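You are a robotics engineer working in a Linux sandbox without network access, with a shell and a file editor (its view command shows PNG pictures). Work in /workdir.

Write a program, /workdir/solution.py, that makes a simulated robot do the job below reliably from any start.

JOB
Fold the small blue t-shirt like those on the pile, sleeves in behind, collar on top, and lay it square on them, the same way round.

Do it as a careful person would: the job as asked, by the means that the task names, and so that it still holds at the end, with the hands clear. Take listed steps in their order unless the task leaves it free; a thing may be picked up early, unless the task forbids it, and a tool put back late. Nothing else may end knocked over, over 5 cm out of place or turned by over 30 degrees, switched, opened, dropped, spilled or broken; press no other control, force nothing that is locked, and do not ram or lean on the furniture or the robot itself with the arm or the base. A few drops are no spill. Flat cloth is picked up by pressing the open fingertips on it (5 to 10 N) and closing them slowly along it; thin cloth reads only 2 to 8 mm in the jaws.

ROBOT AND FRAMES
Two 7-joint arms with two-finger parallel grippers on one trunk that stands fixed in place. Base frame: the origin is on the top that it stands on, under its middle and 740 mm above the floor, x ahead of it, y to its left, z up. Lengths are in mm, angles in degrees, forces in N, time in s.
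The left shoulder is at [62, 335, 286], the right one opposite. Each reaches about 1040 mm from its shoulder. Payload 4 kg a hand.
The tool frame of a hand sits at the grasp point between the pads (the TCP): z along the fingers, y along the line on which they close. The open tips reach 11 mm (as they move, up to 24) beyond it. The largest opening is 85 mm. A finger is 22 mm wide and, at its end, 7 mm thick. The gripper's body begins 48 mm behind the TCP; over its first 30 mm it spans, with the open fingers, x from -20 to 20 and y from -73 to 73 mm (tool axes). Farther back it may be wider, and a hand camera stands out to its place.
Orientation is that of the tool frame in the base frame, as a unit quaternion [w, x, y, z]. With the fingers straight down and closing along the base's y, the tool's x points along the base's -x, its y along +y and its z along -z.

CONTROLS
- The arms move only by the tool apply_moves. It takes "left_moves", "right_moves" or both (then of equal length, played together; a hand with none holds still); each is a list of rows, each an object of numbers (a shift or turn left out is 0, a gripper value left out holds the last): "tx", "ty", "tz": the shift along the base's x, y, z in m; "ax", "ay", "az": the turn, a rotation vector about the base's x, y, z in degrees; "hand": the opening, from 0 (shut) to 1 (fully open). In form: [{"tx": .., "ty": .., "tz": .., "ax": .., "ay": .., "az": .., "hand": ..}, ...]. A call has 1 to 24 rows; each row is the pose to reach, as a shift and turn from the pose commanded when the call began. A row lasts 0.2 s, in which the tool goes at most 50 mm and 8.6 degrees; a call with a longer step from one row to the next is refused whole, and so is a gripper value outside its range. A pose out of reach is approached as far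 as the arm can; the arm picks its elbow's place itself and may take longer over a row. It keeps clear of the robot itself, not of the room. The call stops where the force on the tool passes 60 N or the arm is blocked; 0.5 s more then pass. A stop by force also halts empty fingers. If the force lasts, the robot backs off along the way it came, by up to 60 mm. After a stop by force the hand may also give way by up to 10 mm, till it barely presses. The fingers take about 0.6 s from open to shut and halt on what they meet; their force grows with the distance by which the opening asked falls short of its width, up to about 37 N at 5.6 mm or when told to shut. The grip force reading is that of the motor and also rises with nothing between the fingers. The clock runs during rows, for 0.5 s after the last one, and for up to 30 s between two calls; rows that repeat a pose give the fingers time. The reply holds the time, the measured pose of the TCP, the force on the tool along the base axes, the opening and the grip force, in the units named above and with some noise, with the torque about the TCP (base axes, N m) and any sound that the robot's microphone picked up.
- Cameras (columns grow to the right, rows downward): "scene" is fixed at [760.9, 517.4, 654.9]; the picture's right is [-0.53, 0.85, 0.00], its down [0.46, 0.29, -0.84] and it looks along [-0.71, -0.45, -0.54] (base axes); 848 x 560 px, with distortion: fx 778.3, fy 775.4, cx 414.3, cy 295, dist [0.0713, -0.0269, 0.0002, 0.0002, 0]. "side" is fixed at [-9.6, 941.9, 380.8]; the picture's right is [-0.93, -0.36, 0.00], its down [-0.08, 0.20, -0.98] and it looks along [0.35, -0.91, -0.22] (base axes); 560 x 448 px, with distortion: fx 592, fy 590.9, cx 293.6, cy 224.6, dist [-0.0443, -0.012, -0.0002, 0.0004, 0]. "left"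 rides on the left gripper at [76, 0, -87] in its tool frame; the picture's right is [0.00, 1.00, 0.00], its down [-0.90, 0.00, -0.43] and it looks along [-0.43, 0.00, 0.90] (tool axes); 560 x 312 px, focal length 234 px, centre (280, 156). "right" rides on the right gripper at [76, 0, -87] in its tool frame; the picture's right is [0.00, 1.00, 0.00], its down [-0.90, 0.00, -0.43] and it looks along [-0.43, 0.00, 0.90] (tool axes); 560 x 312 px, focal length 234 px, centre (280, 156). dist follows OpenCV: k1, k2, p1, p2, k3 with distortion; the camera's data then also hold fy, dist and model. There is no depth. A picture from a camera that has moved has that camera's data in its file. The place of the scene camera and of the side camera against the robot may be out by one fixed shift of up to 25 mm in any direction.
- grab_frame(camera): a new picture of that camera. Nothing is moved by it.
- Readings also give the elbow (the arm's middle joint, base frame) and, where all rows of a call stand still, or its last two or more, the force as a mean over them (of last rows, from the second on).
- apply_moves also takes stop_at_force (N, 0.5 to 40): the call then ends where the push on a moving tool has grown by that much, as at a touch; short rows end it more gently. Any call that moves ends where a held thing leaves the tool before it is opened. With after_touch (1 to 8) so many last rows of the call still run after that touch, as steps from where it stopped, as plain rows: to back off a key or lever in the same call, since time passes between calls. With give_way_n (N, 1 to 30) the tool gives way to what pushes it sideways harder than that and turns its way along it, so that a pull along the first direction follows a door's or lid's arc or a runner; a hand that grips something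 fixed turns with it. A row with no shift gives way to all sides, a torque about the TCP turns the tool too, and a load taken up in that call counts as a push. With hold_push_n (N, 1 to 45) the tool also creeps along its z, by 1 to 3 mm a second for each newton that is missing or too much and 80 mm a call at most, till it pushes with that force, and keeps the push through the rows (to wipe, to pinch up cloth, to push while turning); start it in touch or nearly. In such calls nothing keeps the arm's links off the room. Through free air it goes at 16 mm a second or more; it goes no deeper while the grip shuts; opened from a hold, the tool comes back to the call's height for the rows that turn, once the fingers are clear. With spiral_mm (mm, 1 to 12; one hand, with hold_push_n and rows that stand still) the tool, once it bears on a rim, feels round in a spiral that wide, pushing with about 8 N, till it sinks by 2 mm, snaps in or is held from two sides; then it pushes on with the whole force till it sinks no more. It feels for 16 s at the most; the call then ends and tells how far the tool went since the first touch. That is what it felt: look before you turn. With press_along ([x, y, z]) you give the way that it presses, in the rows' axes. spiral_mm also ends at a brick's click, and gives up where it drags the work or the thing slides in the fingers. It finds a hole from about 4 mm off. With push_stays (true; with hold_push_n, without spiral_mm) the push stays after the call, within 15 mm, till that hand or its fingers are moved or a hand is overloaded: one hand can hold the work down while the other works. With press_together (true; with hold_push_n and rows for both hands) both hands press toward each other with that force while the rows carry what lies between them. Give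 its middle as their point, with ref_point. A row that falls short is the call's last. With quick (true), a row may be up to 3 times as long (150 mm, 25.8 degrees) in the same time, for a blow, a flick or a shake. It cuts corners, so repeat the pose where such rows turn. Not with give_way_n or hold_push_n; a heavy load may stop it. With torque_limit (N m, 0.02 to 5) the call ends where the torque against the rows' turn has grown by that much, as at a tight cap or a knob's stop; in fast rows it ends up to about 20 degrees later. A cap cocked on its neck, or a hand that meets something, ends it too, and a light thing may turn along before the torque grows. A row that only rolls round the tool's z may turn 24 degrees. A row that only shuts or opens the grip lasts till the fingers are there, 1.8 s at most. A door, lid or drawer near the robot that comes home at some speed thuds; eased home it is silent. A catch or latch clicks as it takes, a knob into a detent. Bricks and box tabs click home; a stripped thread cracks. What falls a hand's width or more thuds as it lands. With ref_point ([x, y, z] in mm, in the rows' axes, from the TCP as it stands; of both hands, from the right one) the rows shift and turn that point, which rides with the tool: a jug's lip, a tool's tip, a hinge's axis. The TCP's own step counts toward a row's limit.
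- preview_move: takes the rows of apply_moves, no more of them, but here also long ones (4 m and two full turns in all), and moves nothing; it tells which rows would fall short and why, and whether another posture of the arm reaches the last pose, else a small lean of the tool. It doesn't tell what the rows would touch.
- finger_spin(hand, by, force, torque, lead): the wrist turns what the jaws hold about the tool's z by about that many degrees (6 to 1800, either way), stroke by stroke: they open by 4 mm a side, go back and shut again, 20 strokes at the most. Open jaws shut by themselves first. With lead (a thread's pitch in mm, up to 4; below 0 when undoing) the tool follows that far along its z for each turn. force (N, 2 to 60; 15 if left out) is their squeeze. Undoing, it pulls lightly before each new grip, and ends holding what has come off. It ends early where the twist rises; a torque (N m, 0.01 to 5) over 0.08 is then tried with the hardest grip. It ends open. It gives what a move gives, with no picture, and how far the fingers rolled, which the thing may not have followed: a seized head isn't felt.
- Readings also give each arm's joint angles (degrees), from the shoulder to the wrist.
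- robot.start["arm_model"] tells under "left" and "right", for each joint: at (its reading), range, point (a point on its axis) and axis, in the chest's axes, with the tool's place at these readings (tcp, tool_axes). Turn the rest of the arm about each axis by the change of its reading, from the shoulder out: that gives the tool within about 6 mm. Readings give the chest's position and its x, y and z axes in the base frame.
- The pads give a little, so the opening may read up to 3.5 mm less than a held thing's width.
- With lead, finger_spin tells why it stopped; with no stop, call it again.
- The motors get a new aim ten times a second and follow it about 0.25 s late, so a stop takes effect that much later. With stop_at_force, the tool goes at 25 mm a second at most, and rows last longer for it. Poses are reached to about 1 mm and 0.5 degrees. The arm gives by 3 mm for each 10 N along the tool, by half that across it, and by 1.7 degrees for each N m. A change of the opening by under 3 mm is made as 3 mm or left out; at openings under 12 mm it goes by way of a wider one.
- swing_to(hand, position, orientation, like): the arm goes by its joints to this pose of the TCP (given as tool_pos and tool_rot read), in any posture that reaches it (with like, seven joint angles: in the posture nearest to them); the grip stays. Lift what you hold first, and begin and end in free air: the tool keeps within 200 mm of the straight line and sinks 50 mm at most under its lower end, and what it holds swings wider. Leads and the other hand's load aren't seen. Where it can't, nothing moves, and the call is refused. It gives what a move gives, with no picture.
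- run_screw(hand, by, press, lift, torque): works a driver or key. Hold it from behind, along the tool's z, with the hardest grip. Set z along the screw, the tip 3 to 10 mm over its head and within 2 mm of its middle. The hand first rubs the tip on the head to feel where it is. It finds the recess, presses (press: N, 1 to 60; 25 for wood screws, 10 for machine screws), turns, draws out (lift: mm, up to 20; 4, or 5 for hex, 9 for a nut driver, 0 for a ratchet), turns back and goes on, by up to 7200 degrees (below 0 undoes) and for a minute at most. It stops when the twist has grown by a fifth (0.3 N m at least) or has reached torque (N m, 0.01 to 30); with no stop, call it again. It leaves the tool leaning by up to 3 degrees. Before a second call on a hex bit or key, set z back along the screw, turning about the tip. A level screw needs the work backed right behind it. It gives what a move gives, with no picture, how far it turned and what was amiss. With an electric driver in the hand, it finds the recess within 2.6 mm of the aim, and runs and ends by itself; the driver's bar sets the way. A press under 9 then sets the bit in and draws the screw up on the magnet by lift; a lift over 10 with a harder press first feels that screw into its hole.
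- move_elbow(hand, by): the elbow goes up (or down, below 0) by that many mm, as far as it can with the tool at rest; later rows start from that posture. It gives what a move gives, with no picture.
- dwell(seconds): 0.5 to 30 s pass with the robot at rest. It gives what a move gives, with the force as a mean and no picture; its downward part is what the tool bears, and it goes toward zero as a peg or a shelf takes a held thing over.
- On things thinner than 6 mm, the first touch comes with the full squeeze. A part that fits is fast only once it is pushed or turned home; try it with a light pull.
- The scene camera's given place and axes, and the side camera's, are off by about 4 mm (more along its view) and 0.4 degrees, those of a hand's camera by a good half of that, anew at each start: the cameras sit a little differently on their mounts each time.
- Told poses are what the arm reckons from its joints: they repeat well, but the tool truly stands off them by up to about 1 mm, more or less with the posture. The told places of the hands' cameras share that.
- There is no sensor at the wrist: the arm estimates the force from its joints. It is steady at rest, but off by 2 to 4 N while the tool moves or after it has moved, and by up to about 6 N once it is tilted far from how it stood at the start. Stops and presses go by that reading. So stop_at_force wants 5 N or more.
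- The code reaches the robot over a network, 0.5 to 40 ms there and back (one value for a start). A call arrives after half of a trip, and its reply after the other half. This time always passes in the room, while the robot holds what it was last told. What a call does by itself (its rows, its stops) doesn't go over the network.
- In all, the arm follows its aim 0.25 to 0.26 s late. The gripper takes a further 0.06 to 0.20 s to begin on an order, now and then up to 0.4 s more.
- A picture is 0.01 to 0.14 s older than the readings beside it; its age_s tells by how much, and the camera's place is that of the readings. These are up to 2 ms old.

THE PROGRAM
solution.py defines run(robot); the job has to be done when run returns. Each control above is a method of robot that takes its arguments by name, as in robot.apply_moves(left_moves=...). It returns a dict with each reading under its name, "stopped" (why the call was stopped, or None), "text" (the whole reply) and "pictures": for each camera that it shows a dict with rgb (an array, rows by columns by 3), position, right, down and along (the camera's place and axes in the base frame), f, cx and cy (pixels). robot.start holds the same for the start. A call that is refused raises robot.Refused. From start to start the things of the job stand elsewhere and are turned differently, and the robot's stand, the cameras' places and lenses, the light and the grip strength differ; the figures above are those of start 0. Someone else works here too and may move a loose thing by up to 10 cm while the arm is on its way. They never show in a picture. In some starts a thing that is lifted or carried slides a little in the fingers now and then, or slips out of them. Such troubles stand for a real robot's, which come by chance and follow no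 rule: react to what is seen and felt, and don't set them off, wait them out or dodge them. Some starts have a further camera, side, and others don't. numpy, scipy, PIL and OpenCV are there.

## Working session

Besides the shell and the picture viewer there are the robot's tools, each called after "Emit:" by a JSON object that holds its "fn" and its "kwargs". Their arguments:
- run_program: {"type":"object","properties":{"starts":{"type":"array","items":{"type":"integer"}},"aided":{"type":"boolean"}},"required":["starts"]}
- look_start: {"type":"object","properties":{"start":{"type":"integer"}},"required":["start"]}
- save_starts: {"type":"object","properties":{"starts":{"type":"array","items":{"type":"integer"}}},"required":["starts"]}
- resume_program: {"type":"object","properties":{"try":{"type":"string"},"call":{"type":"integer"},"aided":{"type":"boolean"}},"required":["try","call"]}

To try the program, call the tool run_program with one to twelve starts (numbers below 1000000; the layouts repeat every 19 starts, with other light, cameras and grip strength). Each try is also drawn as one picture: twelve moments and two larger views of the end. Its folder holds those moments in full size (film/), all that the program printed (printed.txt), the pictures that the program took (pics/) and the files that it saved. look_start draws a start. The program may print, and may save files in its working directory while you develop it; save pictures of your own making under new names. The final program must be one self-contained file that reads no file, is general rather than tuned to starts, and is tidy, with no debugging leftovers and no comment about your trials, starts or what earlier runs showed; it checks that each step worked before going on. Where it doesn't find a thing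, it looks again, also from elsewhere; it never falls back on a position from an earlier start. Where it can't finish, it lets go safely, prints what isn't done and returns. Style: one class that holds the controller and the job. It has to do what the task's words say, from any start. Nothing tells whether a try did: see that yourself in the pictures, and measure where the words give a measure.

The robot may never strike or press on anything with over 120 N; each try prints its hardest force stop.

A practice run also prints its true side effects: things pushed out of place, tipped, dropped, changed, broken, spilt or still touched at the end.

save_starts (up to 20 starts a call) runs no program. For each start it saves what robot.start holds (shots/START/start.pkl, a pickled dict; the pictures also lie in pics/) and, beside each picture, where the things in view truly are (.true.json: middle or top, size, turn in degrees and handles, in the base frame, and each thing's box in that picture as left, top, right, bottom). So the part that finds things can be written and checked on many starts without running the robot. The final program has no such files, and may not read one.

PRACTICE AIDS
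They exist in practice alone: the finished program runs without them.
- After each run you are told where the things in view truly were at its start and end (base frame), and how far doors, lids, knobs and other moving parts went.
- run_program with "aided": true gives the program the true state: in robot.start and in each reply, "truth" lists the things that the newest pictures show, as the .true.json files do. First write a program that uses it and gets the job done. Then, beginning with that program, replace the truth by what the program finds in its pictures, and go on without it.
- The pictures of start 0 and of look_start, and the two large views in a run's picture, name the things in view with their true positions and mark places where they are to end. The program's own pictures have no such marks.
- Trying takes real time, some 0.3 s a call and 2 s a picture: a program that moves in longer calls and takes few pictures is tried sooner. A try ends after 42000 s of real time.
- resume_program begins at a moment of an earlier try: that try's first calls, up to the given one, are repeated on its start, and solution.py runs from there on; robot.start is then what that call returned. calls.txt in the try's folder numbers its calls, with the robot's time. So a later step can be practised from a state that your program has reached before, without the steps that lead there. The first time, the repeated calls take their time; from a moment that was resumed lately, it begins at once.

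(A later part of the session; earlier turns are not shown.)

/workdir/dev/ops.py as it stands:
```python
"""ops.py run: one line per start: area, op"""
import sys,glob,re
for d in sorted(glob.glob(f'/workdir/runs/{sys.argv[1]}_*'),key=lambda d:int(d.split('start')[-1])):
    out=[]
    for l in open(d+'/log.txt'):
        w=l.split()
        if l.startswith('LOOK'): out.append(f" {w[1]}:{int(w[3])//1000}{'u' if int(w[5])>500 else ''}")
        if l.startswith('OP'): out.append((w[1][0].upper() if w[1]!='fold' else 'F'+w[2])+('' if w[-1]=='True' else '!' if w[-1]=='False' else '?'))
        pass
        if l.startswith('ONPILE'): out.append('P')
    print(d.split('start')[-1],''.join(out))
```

View /workdir/pics/m.png

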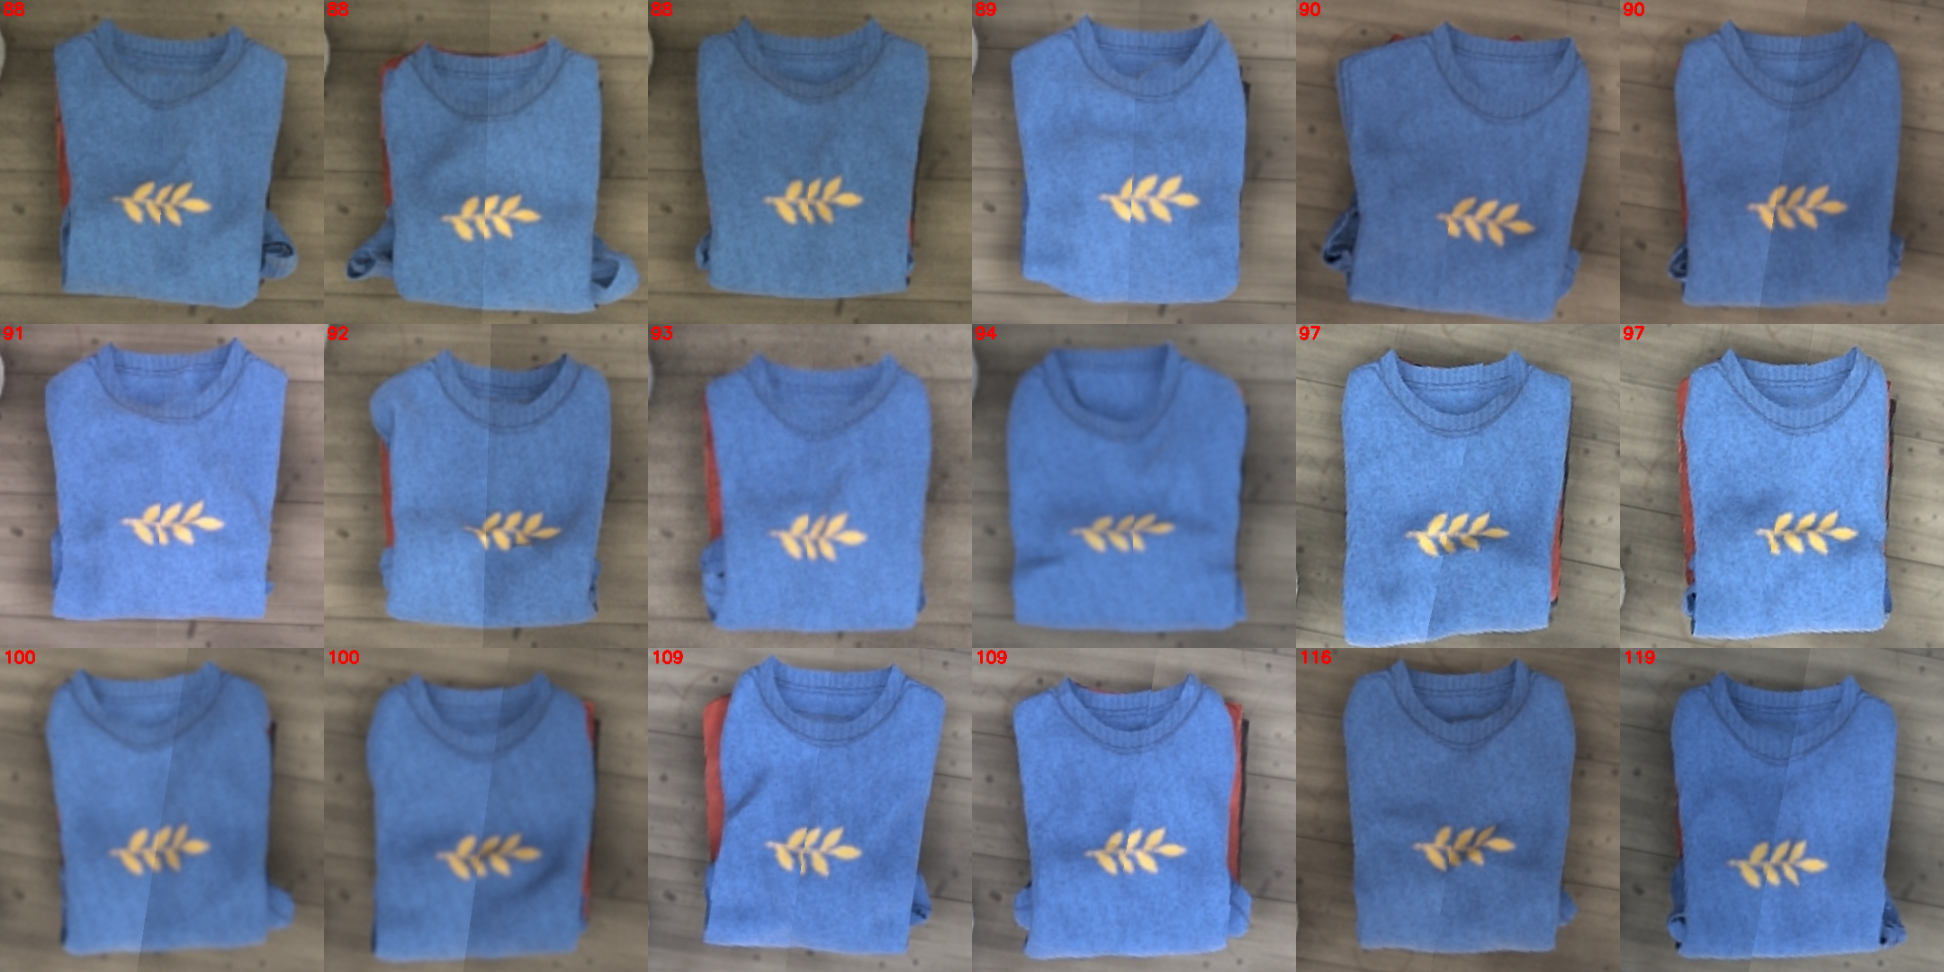

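```bash
cd /workdir/dev; cat show.py f2.py job_var.py | head -90; python3 ops.py 035 | cut -c1-260; python3 f2.py 035 | tail -30
```

```text
"""show.py run start:look,look ..."""
import sys,glob,cv2,numpy as np
ims=[]
for a in sys.argv[2:]:
    s,ns=a.split(':')
    for n in ns.split(','):
        im=cv2.imread(f'/workdir/runs/{sys.argv[1]}_start{s}/look{int(n):02d}.jpg')[70:390,130:870]; im=cv2.resize(im,None,fx=.66,fy=.66,interpolation=cv2.INTER_AREA); cv2.putText(im,f'{s}:{n}',(3,16),0,.6,(0,0,255),2); ims.append(im)
ims+=[ims[0]*0]*(-len(ims)%4); cv2.imwrite('/workdir/pics/m.png',np.vstack([np.hstack(ims[i:i+4]) for i in range(0,len(ims),4)]))
"""per hem tuck and side: pinch width, force, corner before/after"""
import sys,glob,re,numpy as np
sys.path.insert(0,'/workdir'); from solution import within
R=[]
for d in sorted(sum([glob.glob(f'/workdir/runs/{r}_*') for r in sys.argv[1:]],[])):
    op=None; rows=[]; before=None
    for l in open(d+'/log.txt'):
        m=re.match(r'      ([lr]) (\[.*?\]) err (\[.*?\]) F (\[.*?\]) w (\S+)',l)
        if m and eval(m[2])[6]==0: rows.append((m[1],eval(m[2]),eval(m[4])[2],float(m[5])))
        if l.startswith('OP'): op=l.split()[1:]; last,rows=rows,[]
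        if 'truth' in l and 'own_corners' in l:
            own=np.array(eval(re.search(r"'own_corners': (\[\[.*?\]\])",l)[1])); cor=np.array(eval(re.search(r"'corners': (\[\[.*?\]\])",l)[1]))
        if l.startswith('  lying') and op and op[0]=='fold':
            fr=np.array(eval(re.search(r"\[.*?\]",l)[0]),float); o=within(own[:2,:2],fr); c=within(cor[:,:2],fr)
            if op[1]=='1': before=o; edge=sorted(c[c[:,1]<200][:,0]); fr0=fr
            if op[1]=='2' and op[2]=='True' and len(edge)==2:
                for i in np.argsort(o[:,0]):
                    s=np.sign(o[i,0]-o[1-i,0]); hs=[[r for r in last if r[0]==h] for h in 'lr']
                    h=max(hs,key=lambda r:s*within(np.array(r[0][1][:2],float),fr0)[0]); u=within(np.array(h[0][1][:2],float),fr0)
                    R.append([int(d.split('/')[-1][:3]),int(d.split('start')[-1]),s,h[0][2],h[min(1,len(h)-1)][3],h[-1][3],s*u[0],s*edge[int(s>0)],s*before[i,0],before[i,1],s*o[i,0],o[i,1],fr0[2]-90])
            op=None
R=np.array(R); np.save('/tmp/f2.npy',R); names='run start side F w1 wend upinch edge u0 v0 u1 v1 ang'.split()
for s in (-1,1):
    r=R[R[:,2]==s]; print('side',s,len(r),'mean',dict(zip(names[3:],r[:,3:].mean(0).round(1).tolist()))); print('  corr with u1',{n:round(float(np.corrcoef(r[:,i],r[:,10])[0,1]),2) for i,n in enumerate(names) if i>2},'flap',np.corrcoef(r[:,7]-r[:,8],r[:,10])[0,1].round(2))
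np.set_printoptions(suppress=True,linewidth=200)
r=R[R[:,0]>=34]; print(names); print(r[np.argsort(-r[:,10])].round(1)[::2])
class Variant(ShirtFolder):
    def side(self, frame, side, start, u0, u1):
        places = self.span(*placed([[side * u0, start - 25], [side * u1, LENGTH + 25]], frame), 9)
        if self.variant == 4: places[1] -= 10 * unit(frame[2])
        places[0] += 5 * unit(frame[2])
        outward = frame[2] - 90 * side
        return self.tuck_under(places, outward, 150, FAR_X - 3 - places[:, 0].max() if unit(outward)[0] > 0 else 21)

    def hem(self, frame, line):
        places = self.span(*placed([[-150, line], [150, line]], frame), 12)
        if line > 150: places[:, 0] = np.maximum(places[:, 0], 102)
        places = np.array([self.inset(p, 9) for p in places])
        return self.tuck_under(places, frame[2] + 180, line + 2, 25)

    def fold(self, frame):
        half, outer = self.width / 2 - 14, 1 if unit(frame[2])[1] > 0 else -1
        one = sorted((outer * half, -outer * HALF_WIDTH))
        if self.variant == 1:
            shapes = [BODY, self.trimmed(*one), self.trimmed(-half, half)]
            steps = [lambda: self.tuck_side(frame, outer), lambda: self.tuck_side(frame, -outer), lambda: self.lay_on_pile(frame)]
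        else:
            L, u0 = (120, 82) if self.variant == 2 else (208, 79)
            shapes = [BODY, self.trimmed(-HALF_WIDTH, HALF_WIDTH, L - 6), self.trimmed(*one, L - 6), self.trimmed(-half, half, L - 6)]
            steps = [lambda: self.hem(frame, L), lambda: self.side(frame, outer, L, u0, 61), lambda: self.side(frame, -outer, L, u0, 61),
                     lambda: self.lay_on_pile(frame, None if self.variant == 2 else within(self.span(*placed([[0, 100], [0, 300]], frame), 9)[0], frame)[1])]
        stage = 0
        for _ in range(len(steps) + 3):
            done = steps[stage]()
            self.mark([], text=f'fold{stage}'); log('OP fold', stage, done)
            if done and stage == len(steps) - 1:
                return True
            self.look(8)
            stage += bool(done)
            found = self.lying_as(shapes[stage], frame[2], 3)
            if found is None: return False
            frame = found
            if stage == 1 and self.variant == 4:
                frame[:2] = placed([within(self.grid[self.motif].mean(0), frame)[0], 0], frame)
        return False

    def pat(self):
        k = int(self.pile[1] < 0); path = []
        for u, v in ((0, -85), (0, -30), (0, 25)):
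            for z in (75, 16, 16, 75):
                options = [(PARK[j][None], np.zeros(1)) for j in (0, 1)]
                options[k] = self.pinches((placed([u, v], self.pile), 0, (0, 0)), 0, 85, self.pile_height + z)
                path.append(self.choose(options)[1])
        self.travel(self.changed(path[0], [k], up=100)); self.go(path, 40)


def run(robot):
    f = Variant(robot); f.carries = MOST_CARRIES - 20
    t = [t for c in ('scene', 'left', 'right') for t in robot.grab_frame(camera=c)['truth'] if 'blue' in t['name']][0]
    f.variant = VAR[min(VAR, key=lambda c: norm(np.subtract(c, t['centre'][:2])))]; log('RESULT variant', f.variant)
    f.slide = lambda frame: None
    square = f.square_up
88  1:35T 2:56E 3:97uE 4:104uE 5:103uE 6:111uE 7:110uE 8:107uE 9:106uT 10:73uE 11:97H 12:116uS 13:136uH 14:137uF0 15:103uF1 16:69uF2 17:50uF3 18:38uP 19:40uP 20:52u 21:40uT 22:39E 23:60T 24:44T 25:59E 26:82uE 27:94H 28:110uE 29:115uH 30:128uF0 31:94uF1 32:70uF
89  1:35T 2:56E 3:102uE! 4:104uE 5:107uE 6:108uE 7:126uS 8:137uF0 9:96uF1 10:69uF2 11:51uF3 12:40uP 13:41uP
90  1:36T 2:52E 3:47T 4:59E! 5:46T 6:65T 7:66E 8:126S 9:119uE 10:131uS 11:124uE 12:125uS 13:132uF0 14:99uF1 15:70uF2 16:53uF3 17:45uP 18:45uP 19:56u 20:46uT 21:43uE 22:67uT 23:84uE 24:98E 25:119uE 26:121uH 27:134uS 28:136uF0 29:98uF1 30:71uF2 31:51uF3 32:41uP 
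91  1:36T 2:55E 3:106H 4:120S 5:113uH 6:133uS 7:127uE 8:129uS 9:125uE 10:118uE 11:117uT 12:65uE 13:92uE 14:125uH 15:137uF0 16:98uF1 17:69uF2 18:50uF3 19:40uP 20:41uP
92  1:36T 2:50T 3:61E! 4:62T 5:65E 6:78E 7:118uS 8:123uE 9:127uS 10:127uE 11:134uS 12:124uE 13:132uS 14:136uF0 15:99uF1 16:71uF2 17:49uF3 18:38uP 19:40uP
93  1:35T 2:60E 3:110uE 4:111uS 5:108uS 6:133uH 7:134uS 8:138uF0 9:103uF1 10:69uF2 11:50uF3 12:39uP 13:39uP
94  1:35T 2:66E 3:106H 4:117S 5:106uE 6:123uS 7:136uF0 8:102uF1 9:68uF2 10:51uF3 11:42uP 12:44uP
97  1:36T 2:54E 3:117H 4:100uE 5:133uS 6:133uF0 7:94u 8:95uE 9:105uE 10:107uE 11:111uE 12:82uE 13:86uE 14:138uF0 15:100uF1 16:71uF2 17:51uF3 18:40uP 19:41uP 20:53u 21:41uT 22:42E 23:65T 24:41T 25:60E 26:62T 27:63E 28:114uS 29:120uE 30:106E 31:93E 32:125uS 33:1
100  1:37T 2:54uE 3:72T 4:53E 5:131uS 6:137uF0 7:102uF1 8:70uF2 9:51uF3 10:41uP 11:41uP 12:55u 13:41uT 14:48T 15:69E 16:62T 17:54E 18:98H 19:105E 20:115uH 21:140uS 22:142uF0 23:104uF1 24:71uF2 25:51uF3 26:40uP 27:41uP
109  1:36T 2:49E 3:77H 4:112uE 5:111uE 6:117uS 7:123uH 8:136uH 9:137uS 10:136uF0 11:95 12:96E 13:90H 14:65T 15:72E 16:100S 17:101uH 18:127uS 19:129uH 20:136uF0 21:95u 22:96uE 23:100uE 24:82uE 25:101H 26:106uE 27:105uS 28:119uH 29:133uF0 30:98uF1 31:65uF2 32:49
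116  1:36T 2:55E 3:109uH 4:134uF0 5:101uF1 6:68uF2 7:50uF3 8:42uP 9:42uP
119  1:35T 2:57T 3:67E 4:114H 5:111S 6:105H 7:92T 8:62uE 9:85E 10:94H 11:95H 12:93H 13:83T 14:53E 15:82H 16:91uE 17:95uE 18:101uS 19:129uH 20:127uS 21:131uF0 22:100uF1 23:68uF2 24:55u 25:55uT! 26:55uE 27:85uE 28:126uH 29:136uF0 30:102uF1 31:68uF2 32:51uF3 33:4
side -1 20 mean {'F': 8.2, 'w1': 4.0, 'wend': 4.0, 'upinch': 67.6, 'edge': 87.5, 'u0': 21.0, 'v0': 5.6, 'u1': 49.7, 'v1': 245.8, 'ang': 1.1}
  corr with u1 {'F': 0.53, 'w1': -0.09, 'wend': -0.09, 'upinch': 0.3, 'edge': 0.51, 'u0': 0.27, 'v0': -0.17, 'u1': 1.0, 'v1': 0.22, 'ang': 0.34} flap -0.09
side 1 20 mean {'F': 7.2, 'w1': 3.3, 'wend': 3.3, 'upinch': 67.9, 'edge': 78.8, 'u0': 13.3, 'v0': 7.7, 'u1': 62.9, 'v1': 241.9, 'ang': 1.1}
  corr with u1 {'F': 0.21, 'w1': -0.28, 'wend': -0.28, 'upinch': -0.05, 'edge': 0.29, 'u0': 0.64, 'v0': -0.53, 'u1': 1.0, 'v1': 0.05, 'ang': -0.24} flap -0.73
['run', 'start', 'side', 'F', 'w1', 'wend', 'upinch', 'edge', 'u0', 'v0', 'u1', 'v1', 'ang']
[[ 35.  119.    1.    6.    2.5   2.5  66.5  78.8  22.8   3.6 129.  232.6  -4. ]
 [ 35.   90.   -1.    9.    3.6   3.6  68.1  92.6  26.9   9.3 103.4 233.    9. ]
 [ 35.   88.   -1.   12.    3.5   3.5  66.7  92.   12.2   2.2  94.1 263.6  -4. ]
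 [ 35.   90.    1.   10.    2.    2.   69.5  82.7  18.9   4.1  79.  254.6   9. ]
 [ 35.  116.    1.    4.    2.4   2.4  69.   77.3  11.3   6.4  77.9 256.3  -7. ]
 [ 35.   90.    1.   10.    2.7   2.7  68.   82.3  21.2   0.4  69.4 253.4   7. ]
 [ 35.  109.   -1.    9.    2.9   2.9  67.8  82.6  20.7   3.9  62.8 259.9   8. ]
 [ 35.  100.    1.    7.    4.7   4.7  70.   81.4   9.2   4.5  57.9 255.1   3. ]
 [ 35.   97.   -1.   10.    4.4   4.4  70.7  91.5  36.3   2.5  56.4 254.4  -4. ]
 [ 35.   92.    1.   10.    2.7   2.7  67.5  81.9  14.3  -5.3  54.1 243.3   9. ]
 [ 35.   90.   -1.    8.    6.    5.3  69.   88.5  20.1   8.5  51.3 239.    7. ]
 [ 35.   88.    1.    6.    4.5   4.5  67.6  75.7   4.7   4.3  49.4 241.9  -4. ]
 [ 35.  100.   -1.    7.    5.1   5.1  71.2  91.9  36.    0.9  48.5 243.8   3. ]
 [ 35.   89.   -1.    6.    4.3   4.3  67.8  89.4  34.   16.9  44.9 212.    8. ]
 [ 35.   91.    1.    6.    3.6   3.6  70.1  76.4  -3.5  28.8  39.8 241.7  -5. ]
 [ 35.   88.   -1.    9.    2.8   2.8  66.4  87.7   7.2   2.4  38.  267.4  -5. ]
 [ 35.   93.   -1.    7.    4.7   4.7  67.1  90.5  13.7   3.2  35.6 236.6   9. ]
 [ 35.  119.   -1.    8.    5.3   5.3  62.3  88.3   6.8   7.3  33.5 241.8  -6. ]
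 [ 35.   97.    1.    7.    3.9   3.9  70.7  80.   18.4   9.3  22.9 250.5  -4. ]
 [ 35.   89.    1.    7.    2.5   2.5  67.7  71.   -7.4  26.3  16.  246.    8. ]]
```

```bash
cd /workdir/dev; python3 show.py 035 88:14,15,16,17 116:4,5,6,7 119:21,22,23,24 93:8,9,10,11 109:10,11,20,21 97:6,7 90:15,16; sed -n '/OP fold 1/,/OP fold 2/p' /workdir/runs/035_start116/log.txt | cut -c1-200
```

```text
OP fold 1 True
  [175.2] rows 6 real 1606 
      l [225, 130, 310, 0, 16, 0, 85] err [1, 0, 0, 1] F [0, 0, -1] w 85.1 q [-4, -23, -46, 114, -6, 71, -41] el [-106, 326, 672]
      r [225, -130, 310, 0, 16, 0, 85] err [1, 0, 0, 0] F [-1, -1, 0] w 84.7 q [16, -17, -37, 114, 3, 70, -53] el [-61, -371, 687]
  [176.7] rows elbow real 1608 
      l [225, 130, 310, 0, 16, 0, 85] err [1, 0, 0, 0] F [0, 0, -2] w 85.1 q [18, -16, -36, 114, 3, 70, -55] el [-54, 374, 689]
      r [225, -130, 310, 0, 16, 0, 85] err [2, 0, 0, 0] F [0, -1, 0] w 84.7 q [16, -17, -37, 114, 3, 70, -53] el [-61, -371, 687]
  [179.2] rows swing real 1609 
      l [225, 130, 340, 0, 16, 0, 85] err [0, 0, 0, 0] F [-2, 1, -1] w 85.1 q [58, -14, -8, 110, 13, 77, -68] el [10, 419, 694]
      r [225, -130, 310, 0, 16, 0, 85] err [1, 0, -1, 0] F [0, -1, 0] w 84.7 q [16, -17, -37, 114, 3, 70, -53] el [-60, -371, 687]
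  [180.1] rows 1 real 1610 
      l [225, 130, 310, 0, 16, 0, 85] err [0, 1, 1, 0] F [-2, 1, 0] w 85.1 q [57, -13, -9, 114, 13, 72, -70] el [14, 412, 696]
      r [225, -130, 310, 0, 16, 0, 85] err [1, 0, -1, 0] F [0, -1, 0] w 84.7 q [16, -17, -37, 114, 3, 70, -53] el [-60, -371, 687]
LOOK 6 area 68896 motif 1524 clock 180.1
   truth ["{'name': 'small blue t-shirt', 'centre': [290.0, 43.0, 10.0], 'corners': [[388.0, 224.0, 5.0], [227.0, 239.0, 11.0], [175.0, -172.0, 7.0], [337.0, -194.0, 4.0]], 'top_z': 34.0, 'own_corners
  lying [260, -187, 83] wrong 0.23 0.56 motif [5, -3] [-3, -5, -2, -1, 1, -1, 0, 1, 2, 2, 2, -1, -1, -1, 1, 0, 0, -2, -1, 0, -6, -9, -5, 4, 2, 0, -2, -3, -1, -1, -1, 0, 1, 2, 4, 4]
  carry [[210.0, -45.0], [347.0, -61.0]] plans [(0.3, [1, 0]), (0.3, [0, 1]), (3.4, [1, 0]), (3.5, [0, 1]), (3.7, [0, 1]), (4.4, [1, 0])] took 0.59
   gaps 20.26 44.06 30.26
  [187.3] rows swing real 1618 
      l [225, 130, 310, 0, 16, 0, 85] err [0, 0, 1, 0] F [-2, 1, 0] w 85.1 q [57, -13, -9, 114, 13, 72, -70] el [14, 412, 696]
      r [206, -71, 163, 130, 6, 0, 85] err [0, 0, 0, 0] F [0, 0, 1] w 84.7 q [53, 7, -15, 125, 10, 46, 55] el [95, -293, 704]
  [189.6] rows 4 real 1620 
      l [345, -61, 115, -7, -3, 0, 32] err [1, 0, 0, 0] F [-1, 0, -1] w 32.3 q [49, 35, -6, 90, 2, 56, -48] el [223, 152, 630]
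      r [211, -45, 115, 173, 3, 0, 32] err [-1, 0, 1, 0] F [1, -1, 1] w 31.7 q [37, 20, -35, 124, 21, 41, 87] el [173, -252, 683]
   hover wrong 0
   hover wrong 0
  [191.9] rows 5 real 1667 
      l [347, -45, 0, -7, -3, 0, 0] err [1, -1, 3, 0] F [0, -2, 4] w 2.4 q [48, 45, -5, 98, 3, 39, -47] el [262, 115, 586]
      r [213, -29, 0, 173, 3, 0, 0] err [-1, 1, 3, 0] F [0, -1, 8] w 2.0 q [53, 36, -18, 128, 40, 22, 68] el [212, -140, 629]
  [192.7] rows 1 real 1688 
      l [353, -41, 14, -7, -2, 0, 0] err [0, 0, 0, 0] F [-2, 0, -1] w 2.4 q [48, 43, -5, 98, 3, 40, -47] el [258, 120, 592]
      r [208, -24, 14, 173, 2, 0, 0] err [-1, 0, 1, 0] F [1, 0, 1] w 2.0 q [50, 34, -22, 127, 38, 25, 70] el [215, -151, 634]
  [195.8] rows 13 real 1773 
      l [349, -71, 8, -7, 0, 0, 0] err [0, 0, 1, 0] F [-2, 1, 1] w 2.4 q [52, 45, -4, 96, 4, 40, -51] el [248, 99, 584]
      r [205, -54, 8, 173, 1, 0, 0] err [-1, 0, 1, 0] F [1, 0, 3] w 2.0 q [48, 34, -21, 131, 39, 20, 71] el [220, -161, 637]
  [198.1] rows 5 real 1805 
      l [346, -103, 133, -7, 0, 0, 40] err [0, 0, 0, 0] F [0, -1, -1] w 40.5 q [55, 36, -3, 84, 3, 60, -52] el [209, 129, 624]
      r [201, -86, 133, 173, 1, 0, 40] err [-1, 0, 1, 0] F [0, 0, 2] w 40.5 q [24, 14, -44, 128, 16, 43, 94] el [152, -297, 695]
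OP fold 2 True
```

View /workdir/pics/m.png

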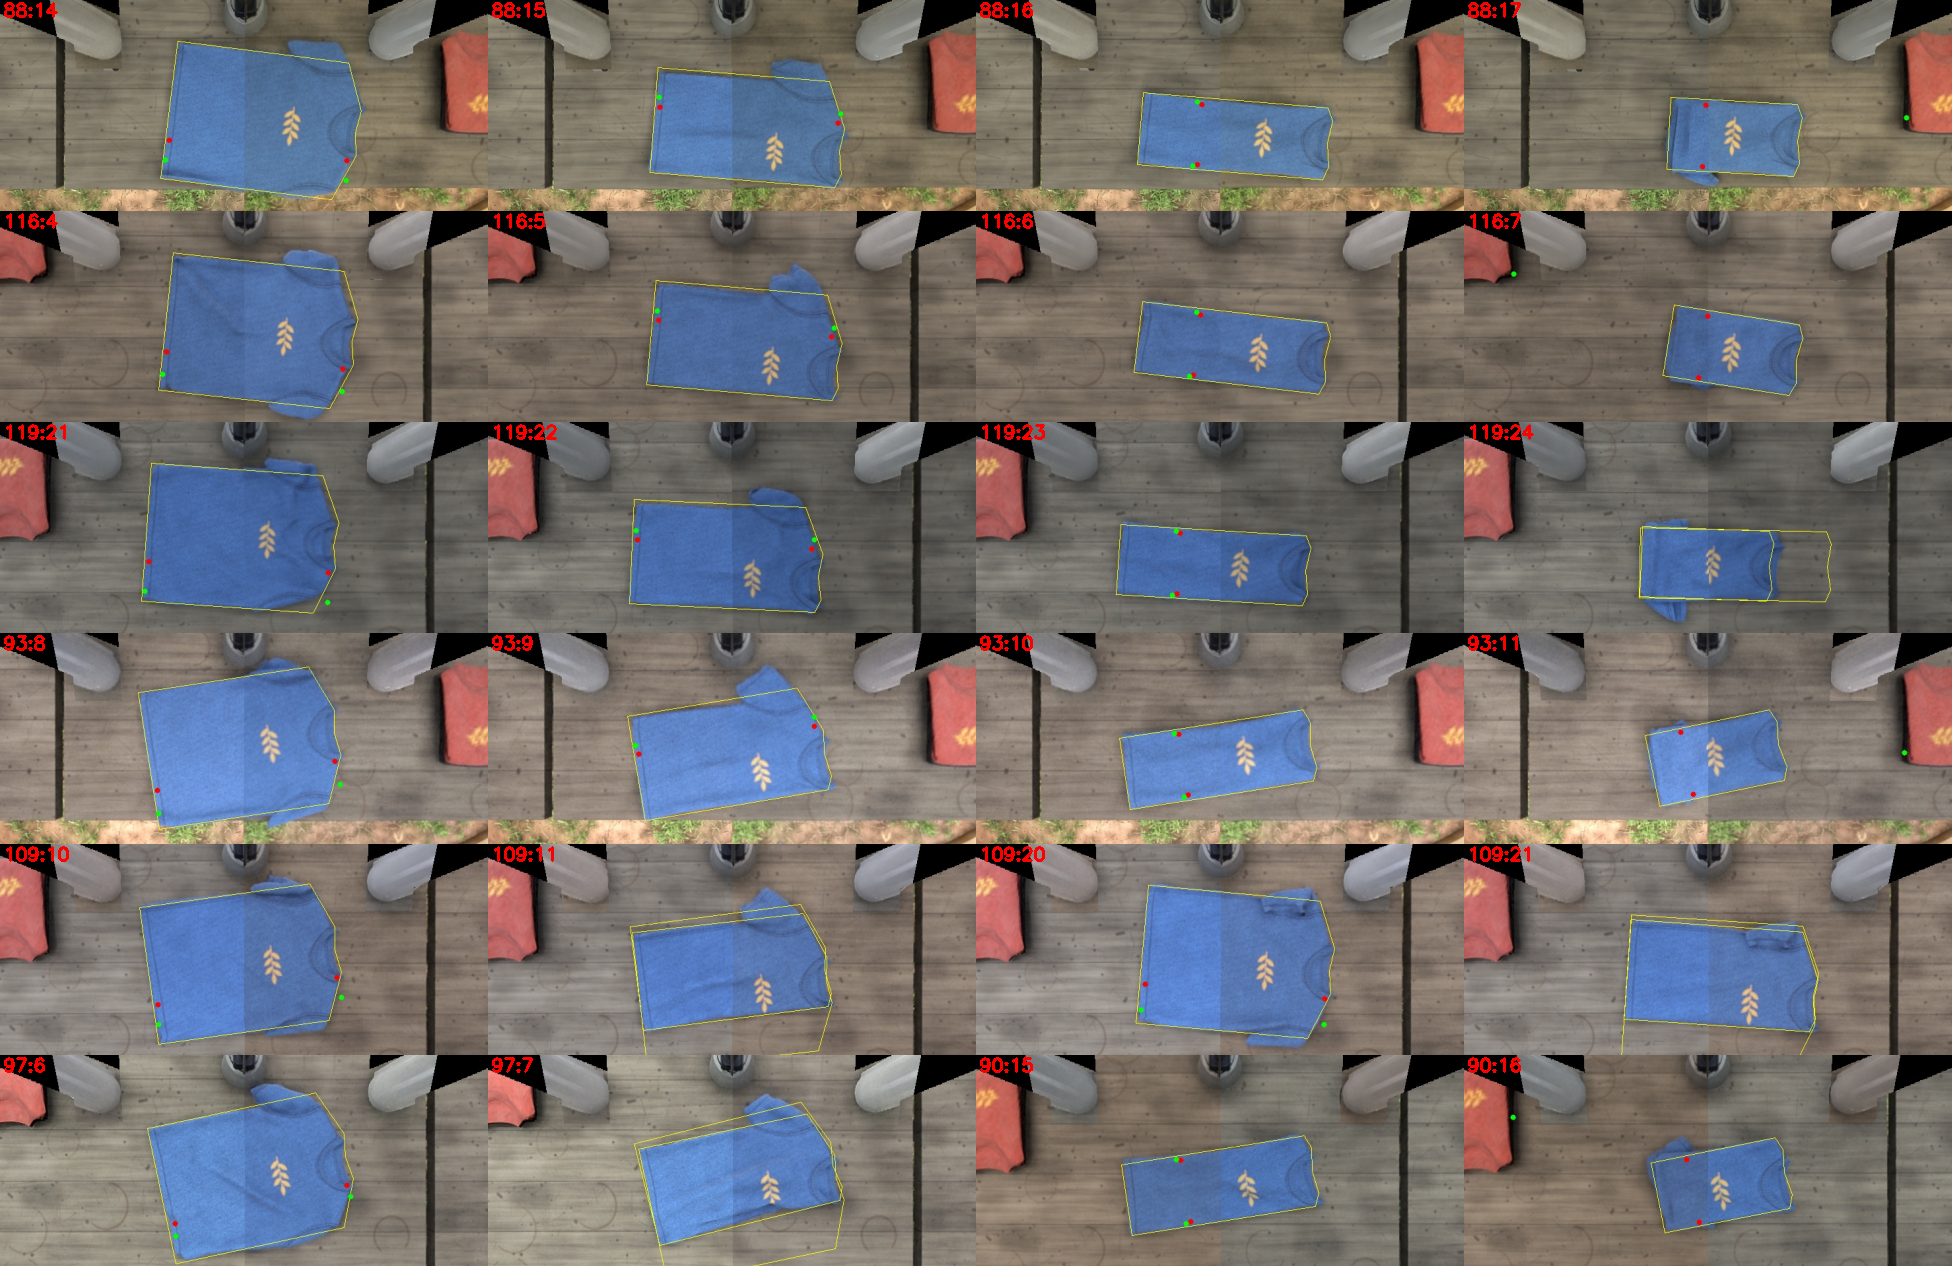

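```bash
cd /workdir/runs; for s in 97 100 109 116 119; do echo == $s; grep -h -E "^PILE|^BACK" 035_start$s/log.txt | cut -c1-60 | tr '\n' ';'; echo; done; ls 035_start116; awk '/^PILE/{n++} n==2' 035_start116/log.txt | grep -E "^      r|rows" | cut -c1-150 | head -30; echo; tail -42 035_start116/log.txt | grep -E "^      r" | cut -c1-150
```

```text
== 97
PILE [32, -521] 1.44 36 190.2 230.79;PILE [32, -522] 2.13 37 189.51 230.13;PILE [197, -499] 11.66 35 190.85 231.32;PILE [197, -499] 11.35 36 189.75 230.81;PILE [197, -498] 11.11 37 189.77 230.18;BACK [32, -537] [32, -522];
== 100
PILE [135, -521] 2.28 37 191.07 230.74;PILE [134, -521] 1.48 35 191.93 230.91;PILE [201, -506] 9.19 35 192.93 231.25;PILE [200, -505] 8.3 34 192.61 231.42;BACK [131, -508] [134, -521];
== 109
PILE [132, -520] 2.13 36 189.52 229.77;PILE [132, -519] 1.68 34 189.94 230.38;PILE [197, -503] 8.65 30 192.04 232.28;PILE [198, -503] 8.53 34 190.1 230.68;BACK [125, -507] [132, -519];
== 116
PILE [34, -523] 1.34 36 190.4 231.07;PILE [34, -523] 1.6 38 190.17 230.34;PILE [202, -503] 9.22 35 191.99 231.92;BACK [43, -530] [34, -523];
== 119
PILE [131, -521] 2.3 34 187.95 228.17;PILE [130, -521] 2.46 30 191.23 229.58;PILE [195, -504] 10.64 30 190.6 230.63;BACK [123, -522] [130, -521];
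calls.txt
film
film.png
log.txt
look01.jpg
look02.jpg
look03.jpg
look04.jpg
look05.jpg
look06.jpg
look07.jpg
look08.jpg
look09.jpg
pics
printed.txt
solution.py
  [232.4] rows 10 real 1833 
      r [-119, -528, 288, -178, 6, 0, 85] err [0, 1, 0, 0] F [2, -1, 2] w 85.1 q [-131, -2, 6, 108, -4, 78, -41] el [65, -316, 706]
  [233.5] rows 2 real 1834 
      r [-119, -528, 148, -178, 6, 0, 85] err [-1, 0, 0, 0] F [1, 1, 3] w 85.1 q [-130, 9, 9, 126, -7, 50, -36] el [13, -379, 701]
  [238.6] rows 19 real 1840 
      r [86, -522, 1, -178, 26, 6, 85] err [0, -1, -1, 0] F [2, -1, 1] w 85.1 q [-132, 41, -18, 142, -30, 17, -32] el [-127, -531, 605]
  [240.2] rows 5 real 1841 
      r [59, -523, 152, -178, 26, 1, 85] err [-1, 0, -1, 0] F [0, -1, 0] w 85.1 q [-143, 8, -18, 135, -22, 55, -38] el [9, -361, 702]
  [246.0] rows swing real 1845 
      r [217, -459, 330, 0, 16, 0, 85] err [0, 0, 0, 0] F [2, 0, 1] w 85.1 q [-60, -24, 2, 118, -14, 79, 64] el [-31, -185, 670]
  [246.7] rows 1 real 1846 
      r [217, -458, 330, 0, 16, 0, 85] err [0, 0, 0, 0] F [0, 0, 2] w 85.1 q [-60, -24, 2, 117, -14, 79, 64] el [-30, -188, 672]
  [247.7] rows 2 real 1847 
      r [217, -578, 330, 0, 16, 0, 85] err [0, -1, -1, 0] F [1, -2, 1] w 85.1 q [-59, -7, 14, 107, -14, 76, 76] el [28, -289, 703]

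      r [207, -563, 330, 0, 16, 0, 85] err [0, 0, 0, 0] F [0, -1, 2] w 84.7 q [-76, -9, 1, 109, -16, 78, 80] el [39, -264, 701]
      r [354, -478, 288, 9, -6, -1, 85] err [-1, 0, 0, 0] F [0, 0, 2] w 84.7 q [-54, 10, -35, 97, 8, 80, 26] el [94, -388, 701]
      r [354, -478, 148, 9, -6, -1, 85] err [-1, 0, 0, 0] F [1, 0, 2] w 84.7 q [-51, 21, -35, 114, 17, 55, 16] el [146, -446, 681]
      r [161, -509, -3, 9, -26, -4, 85] err [-1, 0, 0, 0] F [0, 1, 2] w 84.7 q [-39, 40, -8, 136, 44, 33, -1] el [266, -505, 608]
      r [187, -505, 152, 9, -26, -4, 85] err [0, 1, 0, 0] F [-2, 2, 4] w 84.7 q [-47, 16, -21, 124, 22, 64, 21] el [134, -419, 690]
      r [89, -477, 271, 3, 2, 9, 85] err [0, 0, 0, 0] F [0, 0, 0] w 84.7 q [-60, -16, 19, 122, 1, 81, 81] el [-3, -235, 691]
      r [39, -463, 330, 0, 16, 0, 85] err [0, 1, 0, 0] F [1, -1, 1] w 84.7 q [-62, -30, 35, 116, 0, 90, 94] el [-43, -148, 651]
      r [39, -463, 359, 0, 16, 0, 85] err [0, 0, 0, 0] F [1, 0, 1] w 84.7 q [-123, -20, 5, 110, -11, 99, 126] el [132, -209, 682]
      r [39, -463, 330, 0, 16, 0, 85] err [0, 0, 0, 0] F [2, -2, 1] w 84.7 q [-122, -19, 6, 115, -11, 94, 127] el [129, -209, 683]
      r [39, -583, 330, 0, 16, 0, 85] err [1, 0, 1, 0] F [-1, -3, 1] w 84.7 q [-119, -4, -5, 104, -15, 87, 116] el [70, -300, 705]
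      r [39, -583, 330, 0, 16, 0, 85] err [0, 0, 0, 0] F [0, -3, 2] w 84.7 q [-119, -4, -4, 104, -15, 87, 116] el [71, -300, 705]
      r [226, -130, 310, 0, 16, 0, 85] err [0, 0, 0, 0] F [2, -2, 1] w 84.7 q [58, -13, -9, 115, 13, 72, -69] el [13, -414, 696]
      r [225, -130, 310, 0, 16, 0, 85] err [-1, 0, 0, 0] F [0, -2, 0] w 84.7 q [57, -13, -9, 115, 13, 72, -70] el [13, -413, 696]
```

```bash
cd /workdir/dev; cat t22.py; cat fake.py | head -70; cat ends.py
```

```text
exec(open('/workdir/dev/t21.py').read().split('for pile in')[0])
def carry(grips,routes,stroke=36,opening=36,height=0,stride=0,twist=0.):
    for c,hands,grasp,path in f.plans(grips,routes,opening,height,twist)[:1]:
        f.pair=grasp.copy(); st=f.leaned(f.changed(path[-1],hands,-22*S.unit(f.pile[2])))
        return round(float(c)),hands,bool(f.clear(path)),path[-1].round().astype(int).tolist(),round(float(st[0])),st[1].round().astype(int).tolist()
f.carry=carry; fr=np.array([285.,-220,90]); put(f.trimmed(-78,78,138),fr)
for pile in ([164,520,181],[195,-520,1],[211,-520,1],[240,-520,1]):
    f.pile=np.array(pile,float); print(pile,f.lay_on_pile(fr))
def travel(g): f.pair=g.copy()
def go(p,s=0):
    print('   ',[q[1].round().astype(int).tolist() for q in p],f.clear(p),f.arm(1,np.array(f.in_rows(p,20))[:,1])[1].max().round()); f.pair=p[-1].copy(); return True
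f.travel,f.go=travel,go
for a,b in ((36,211),(211,36),(136,211),(211,136)):
    print(a,b); f.pile=np.array([a,-520,1.]); f.push_pile(np.array([b,-520.]))
"""kinematic stand-in: real pictures are replayed, arms tracked by DLS"""
import sys,pickle,numpy as np,os
sys.path.insert(0,'/workdir'); sys.path.insert(0,'/workdir/dev')
import solution as S, kin, geo, core2
from scipy.spatial.transform import Rotation as Rot
np.set_printoptions(suppress=True,linewidth=200,precision=2)
os.makedirs('/tmp/w',exist_ok=True); os.chdir('/tmp/w')
def show(*a): print(*[np.round(x).astype(int).tolist() if isinstance(x, np.ndarray) else round(float(x), 2) if isinstance(x, (float, np.floating)) else x for x in a])
S.log=show
class R:
    class Refused(Exception): pass
    def __init__(s,n=0):
        s.start=pickle.load(open(f'/workdir/shots/{n}/start.pkl','rb')); s.d=dict(s.start,text=''); s.b=core2.Core(s)
    def set(s,d,h,p,Q,q,i):
        q,e=kin.track(s.b,h,q,p,Q.as_matrix()); x,y,z,w=Q.as_quat()
        if e>2: d['text']+=f' XXX {h} short row {i} {p.round()} {e:.0f} {q.round()}'
        d.update({h+'_tool_pos':p.round(1),h+'_tool_rot':[w,x,y,z],h+'_joint angles':q,h+'_elbow':s.b.chain(h,q)[0][3]})
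    def swing_to(s,hand,position,orientation,like):
        s.set(s.d,hand,np.array(position),Rot.from_quat(np.roll(orientation,-1)),like,0); return dict(s.d)
    def preview_move(s,lim=None,**k):
        d=dict(s.d,text='')
        for h in S.HANDS:
            pp=p0=np.array(d[h+'_tool_pos']); Qp=Q0=Rot.from_quat(np.roll(d[h+'_tool_rot'],-1))
            for i,r in enumerate(k.get(h+'_moves',[])):
                p=p0+1000*np.array([r['tx'],r['ty'],r['tz']]); Q=Rot.from_rotvec([r['ax'],r['ay'],r['az']],degrees=True)*Q0
                if lim: assert np.linalg.norm(p-pp)<=50*lim and np.degrees((Q*Qp.inv()).magnitude())<=8.6*lim,'row too long'
                s.set(d,h,p,Q,d[h+'_joint angles'],i); pp,Qp=p,Q
                if 'hand' in r: d[h+'_width']=max(3,85*r['hand'])
        d['clock']+=.5+.2*max(len(v) for v in k.values() if isinstance(v,list))
        return d
    def apply_moves(s,quick=False,**k):
        s.d=s.preview_move(3 if quick else 1,**k); return dict(s.d)
    def grab_frame(s,camera): return dict(s.d,pictures={camera:geo.load(s.file)})
def make(n=0):
    r=R(n); f=S.ShirtFolder(r); f.still_there=lambda *a:True; return r,f
def see(r,f,files,h=5.):
    ps=[]; keep=f.pair.copy(); f.pair[:,6]=85
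    for x in files: r.file=x; ps.append(f.picture(0))
    f.pair=keep; ok=f.map_cloth(ps,h); f.snap(h); return ok
def looks(d):
    """picture files of each look of a run folder"""
    import glob,json
    out=[]
    for f in sorted(glob.glob(d+'/pics/*t.png')):
        if '/000_' in f: continue
        p=json.load(open(f[:-3]+'json'))['position']
        if p[2]<330: continue
        if 'left' in f and p[2]<420: out.append([])
        if out: out[-1].append(f)
    return out
def sheet(ims,w,out='/workdir/pics/m.png'):
    import cv2
    cols=1960//w; flat=[]
    for name,im in ims:
        im=im[70:385,230:770]; im=cv2.resize(im,(w,w*315//540),interpolation=cv2.INTER_AREA if w<540 else cv2.INTER_CUBIC); cv2.putText(im,name,(2,14),0,.5,(0,0,255),2); flat.append(im)
    flat+=[np.zeros_like(flat[0])]*(-len(flat)%cols)
    cv2.imwrite(out,np.vstack([np.hstack(flat[i:i+cols]) for i in range(0,len(flat),cols)]))
"""ends.py run: per start: packet before the last fold, on the pile from above, scene view at the end"""
import sys,glob,cv2,numpy as np
def crop(f,h,w,s=1):
    im=cv2.imread(f); b=(im[...,0].astype(int)-im[...,2]>60); ys,xs=np.nonzero(b)
    if not len(ys): return np.zeros((int(2*h*s),int(2*w*s),3),np.uint8)
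    y,x=int(np.median(ys)),int(np.median(xs)); im=cv2.copyMakeBorder(im,200,200,200,200,0)
    return cv2.resize(im[y+200-h:y+200+h,x+200-w:x+200+w],(int(2*w*s),int(2*h*s)),interpolation=cv2.INTER_CUBIC)
out=[]
for d in sorted(glob.glob(f'/workdir/runs/{sys.argv[1]}_*'),key=lambda d:int(d.split('start')[-1])):
    L=sorted(glob.glob(d+"/look*.jpg")); T=open(d+"/log.txt").read(); n=min(T[:T.rfind("OP fold 3 True")].count("LOOK "),len(L)-1); im=np.hstack([crop(L[n-1],100,135,1.25),crop(L[n],100,90,1.25),crop(L[n+1 if n+1<len(L) else n],100,90,1.25),crop((sorted(glob.glob(d+'/film/*')) or L)[-1],100,100,1.25)])
    cv2.putText(im,d.split('start')[-1],(5,20),0,.7,(0,0,255),2); out.append(im)
out+=[out[0]*0]*(len(out)%2)
cv2.imwrite('/workdir/pics/m.png',np.vstack([np.hstack(out[i:i+2]) for i in range(0,len(out),2)]))
```

```bash
cd /workdir/runs; grep -c "swing refused" 035_*/log.txt | tr '\n' ' '; echo; grep -h "swing refused" 035_*/log.txt | sed -E 's/.*\] //' | sort | uniq -c; grep -h -E "^     !" 035_*/log.txt | sed -E 's/[0-9]+/N/g' | cut -c1-120 | sort | uniq -c | sort -rn | head; grep -n -E "LET GO|OP fold 3" 035_start97/log.txt; n=$(grep -n "OP fold 3 False" 035_start97/log.txt | head -1 | cut -d: -f1); sed -n "$((n-75)),${n}p" 035_start97/log.txt | grep -v "^      r" | cut -c1-170
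```

```text
035_start100/log.txt:10 035_start109/log.txt:11 035_start116/log.txt:2 035_start119/log.txt:11 035_start88/log.txt:15 035_start89/log.txt:6 035_start90/log.txt:15 035_start91/log.txt:8 035_start92/log.txt:7 035_start93/log.txt:4 035_start94/log.txt:6 035_start97/log.txt:19 
    114 "])
      5      ! left hand out of reach, approached as far as the arm can: row N (row N: the arm would meet the other arm; short b
      1      ! the left forearm leant on something, up to N N
      1      ! right hand out of reach, approached as far as the arm can: row N (row N: joint N at its end (N is at the shoulder
      1      ! left hand out of reach, approached as far as the arm can: row N (row N: joint N at its end (N is at the shoulder)
706:OP fold 3 True
1520:  LET GO [0, 1]
1530:OP fold 3 False
1632:  LET GO []
1985:OP fold 3 True
LOOK 38 area 49692 motif 1252 clock 1169.5
   truth ["{'name': 'small blue t-shirt', 'centre': [268.0, -7.0, 12.0], 'corners': [[367.0, -108.0, 24.0], [319.0, 164.0, 4.0], [168.0, 141.0, 15.0], [209.0, -144.0, 14.
  lying [321, -264, 101] wrong 0.32 1.1 motif [4, 2] [1, 3, 2, -1, -5, -3, 2, 3, 0, -2, -3, -4, -4, -1, 0, -3, -2, 2, 3, -2, -4, -2, -2, 0, 3, 21, 19, 12]
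  [1175.2] rows swing real 6648 
      l [300, 430, 330, 0, 5, 0, 85] err [0, 0, 0, 0] F [0, 0, 1] w 85.1 q [-15, -11, 8, 108, 0, 79, 22] el [-19, 315, 699]
  [1182.7] rows swing real 6653 
      l [300, 430, 330, 0, 5, 0, 85] err [0, 0, 0, 0] F [0, 0, 1] w 85.1 q [-15, -11, 8, 108, 0, 79, 22] el [-20, 315, 699]
  [1183.4] rows 1 real 6653 
      l [300, 430, 330, 0, 5, 0, 85] err [0, 0, 0, 0] F [0, 0, 1] w 85.1 q [-15, -11, 9, 108, 0, 79, 24] el [-18, 315, 699]
  [1184.5] rows 2 real 6654 
      l [300, 430, 330, 0, 5, 0, 85] err [0, 0, 0, 0] F [1, 0, 1] w 85.1 q [-15, -11, 9, 108, 0, 79, 24] el [-18, 315, 699]
PILE [197, -499] 11.35 36 189.75 230.81
  carry [[208.0, -68.0], [348.0, -40.0]] plans [(4.0, [0, 1]), (8.8, [0, 1]), (12.6, [0, 1]), (14.0, [0, 1]), (17.1, [0, 1]), (19.7, [0, 1])] took 7.1
   gaps 11.38 16.7 27.99
  [1197.8] rows swing real 6670 
      l [226, 16, 148, 13, 6, 1, 85] err [0, 0, 0, 0] F [1, -1, 0] w 85.1 q [77, 16, 12, 116, 3, 47, -80] el [91, 219, 690]
  [1199.2] rows 2 real 6671 
      l [221, -12, 136, 13, 6, 1, 75] err [0, 0, 0, 0] F [0, -1, 1] w 75.2 q [79, 20, 12, 114, 3, 46, -83] el [93, 191, 682]
  [1201.0] rows 2 real 6672 
      l [216, -39, 124, 14, 6, 1, 66] err [0, 0, -1, 0] F [0, 0, 2] w 66.0 q [80, 24, 11, 110, 2, 46, -86] el [94, 163, 671]
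  [1207.8] rows 2 real 6677 
      l [211, -67, 112, 15, 6, 2, 56] err [0, 9, 3, 0] F [-1, 0, 1] w 55.9 q [29, 62, -88, 106, 66, 86, -147] el [387, 163, 491]
     ! left hand out of reach, approached as far as the arm can: row 2 (row 2: the arm would meet the other arm; short by 9.0 mm and 0.0 degrees)
  [1208.7] rows elbow real 6678 
      l [212, -58, 115, 15, 6, 2, 56] err [0, 0, 0, 0] F [0, -1, 1] w 56.4 q [29, 59, -85, 106, 64, 83, -146] el [379, 166, 506]
  [1209.5] rows elbow real 6678 
      l [212, -58, 115, 15, 6, 2, 56] err [0, 0, 0, 0] F [-1, -1, 1] w 56.4 q [29, 59, -85, 106, 65, 83, -146] el [379, 166, 506]
   swing refused 0 [211, -67, 142, 15, 6, 2, 56] "])
Refused: it found no way there; nothing moved
  [1217.6] rows swing real 6684 
      l [212, -58, 115, 15, 6, 2, 56] err [0, 0, 0, 0] F [0, -1, 1] w 56.4 q [29, 59, -85, 106, 65, 83, -146] el [379, 166, 506]
  [1218.3] rows 1 real 6684 
      l [211, -67, 112, 15, 6, 2, 56] err [0, 1, 0, 0] F [-1, 0, 1] w 55.9 q [30, 60, -84, 104, 65, 83, -145] el [378, 159, 503]
   hover wrong 0
   hover wrong 1
  [1221.6] rows 5 real 6748 
      l [204, -40, 1, 15, 6, 2, 0] err [1, -3, 6, 0] F [-1, -1, 14] w 9.9 q [31, 68, -75, 115, 78, 73, -157] el [396, 138, 451]
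  [1222.3] rows 1 real 6767 
      l [202, -48, 15, 11, 5, 1, 0] err [2, 1, 0, 1] F [2, 2, 1] w 9.9 q [31, 68, -76, 113, 76, 74, -151] el [398, 141, 452]
  [1231.0] rows 24 real 6966 
      l [283, -406, 275, -78, 1, -23, 0] err [2, -1, -2, 0] F [-1, -6, -1] w 9.2 q [58, 60, -63, 30, 51, 80, -7] el [259, 28, 501]
  [1232.9] rows 12 real 7007 
      l [111, -440, 76, -78, -26, -20, 0] err [104, 20, 66, 0] F [-1, -5, 0] w 9.2 q [61, 66, -59, 43, 54, 70, -19] el [252, -1, 461]
     ! left hand out of reach, approached as far as the arm can: row 7 (row 7: the arm would meet the other arm; short by 13.0 mm and 0.0 degrees)
  [1233.6] rows 16 real 7027 
      l [241, -151, 272, -48, 8, -5, 0] err [-28, -270, -132, -30] F [0, -5, 0] w 9.2 q [61, 66, -58, 42, 54, 70, -19] el [251, -2, 460]
     ! left hand out of reach, approached as far as the arm can: row 1 (row 1: the arm would meet the other arm; short by 11.0 mm and 1.0 degrees)
  LET GO [0, 1]
  [1234.5] rows 2 real 7050 
      l [213, -421, 70, -78, 0, -19, 0] err [0, 0, 3, 0] F [-1, -4, 2] w 9.2 q [60, 70, -56, 48, 55, 62, -22] el [262, -7, 436]
  [1235.9] rows 1 real 7071 
      l [213, -421, 74, -78, 0, -19, 50] err [-1, 1, 2, 0] F [-1, 0, 1] w 49.7 q [60, 70, -57, 48, 56, 63, -21] el [265, -7, 434]
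  [1237.5] rows 1 real 7089 
      l [213, -421, 160, -78, 0, -19, 50] err [0, 2, 2, 0] F [-1, 0, 1] w 49.7 q [62, 65, -58, 40, 52, 72, -17] el [245, -1, 468]
OP fold 3 False
```

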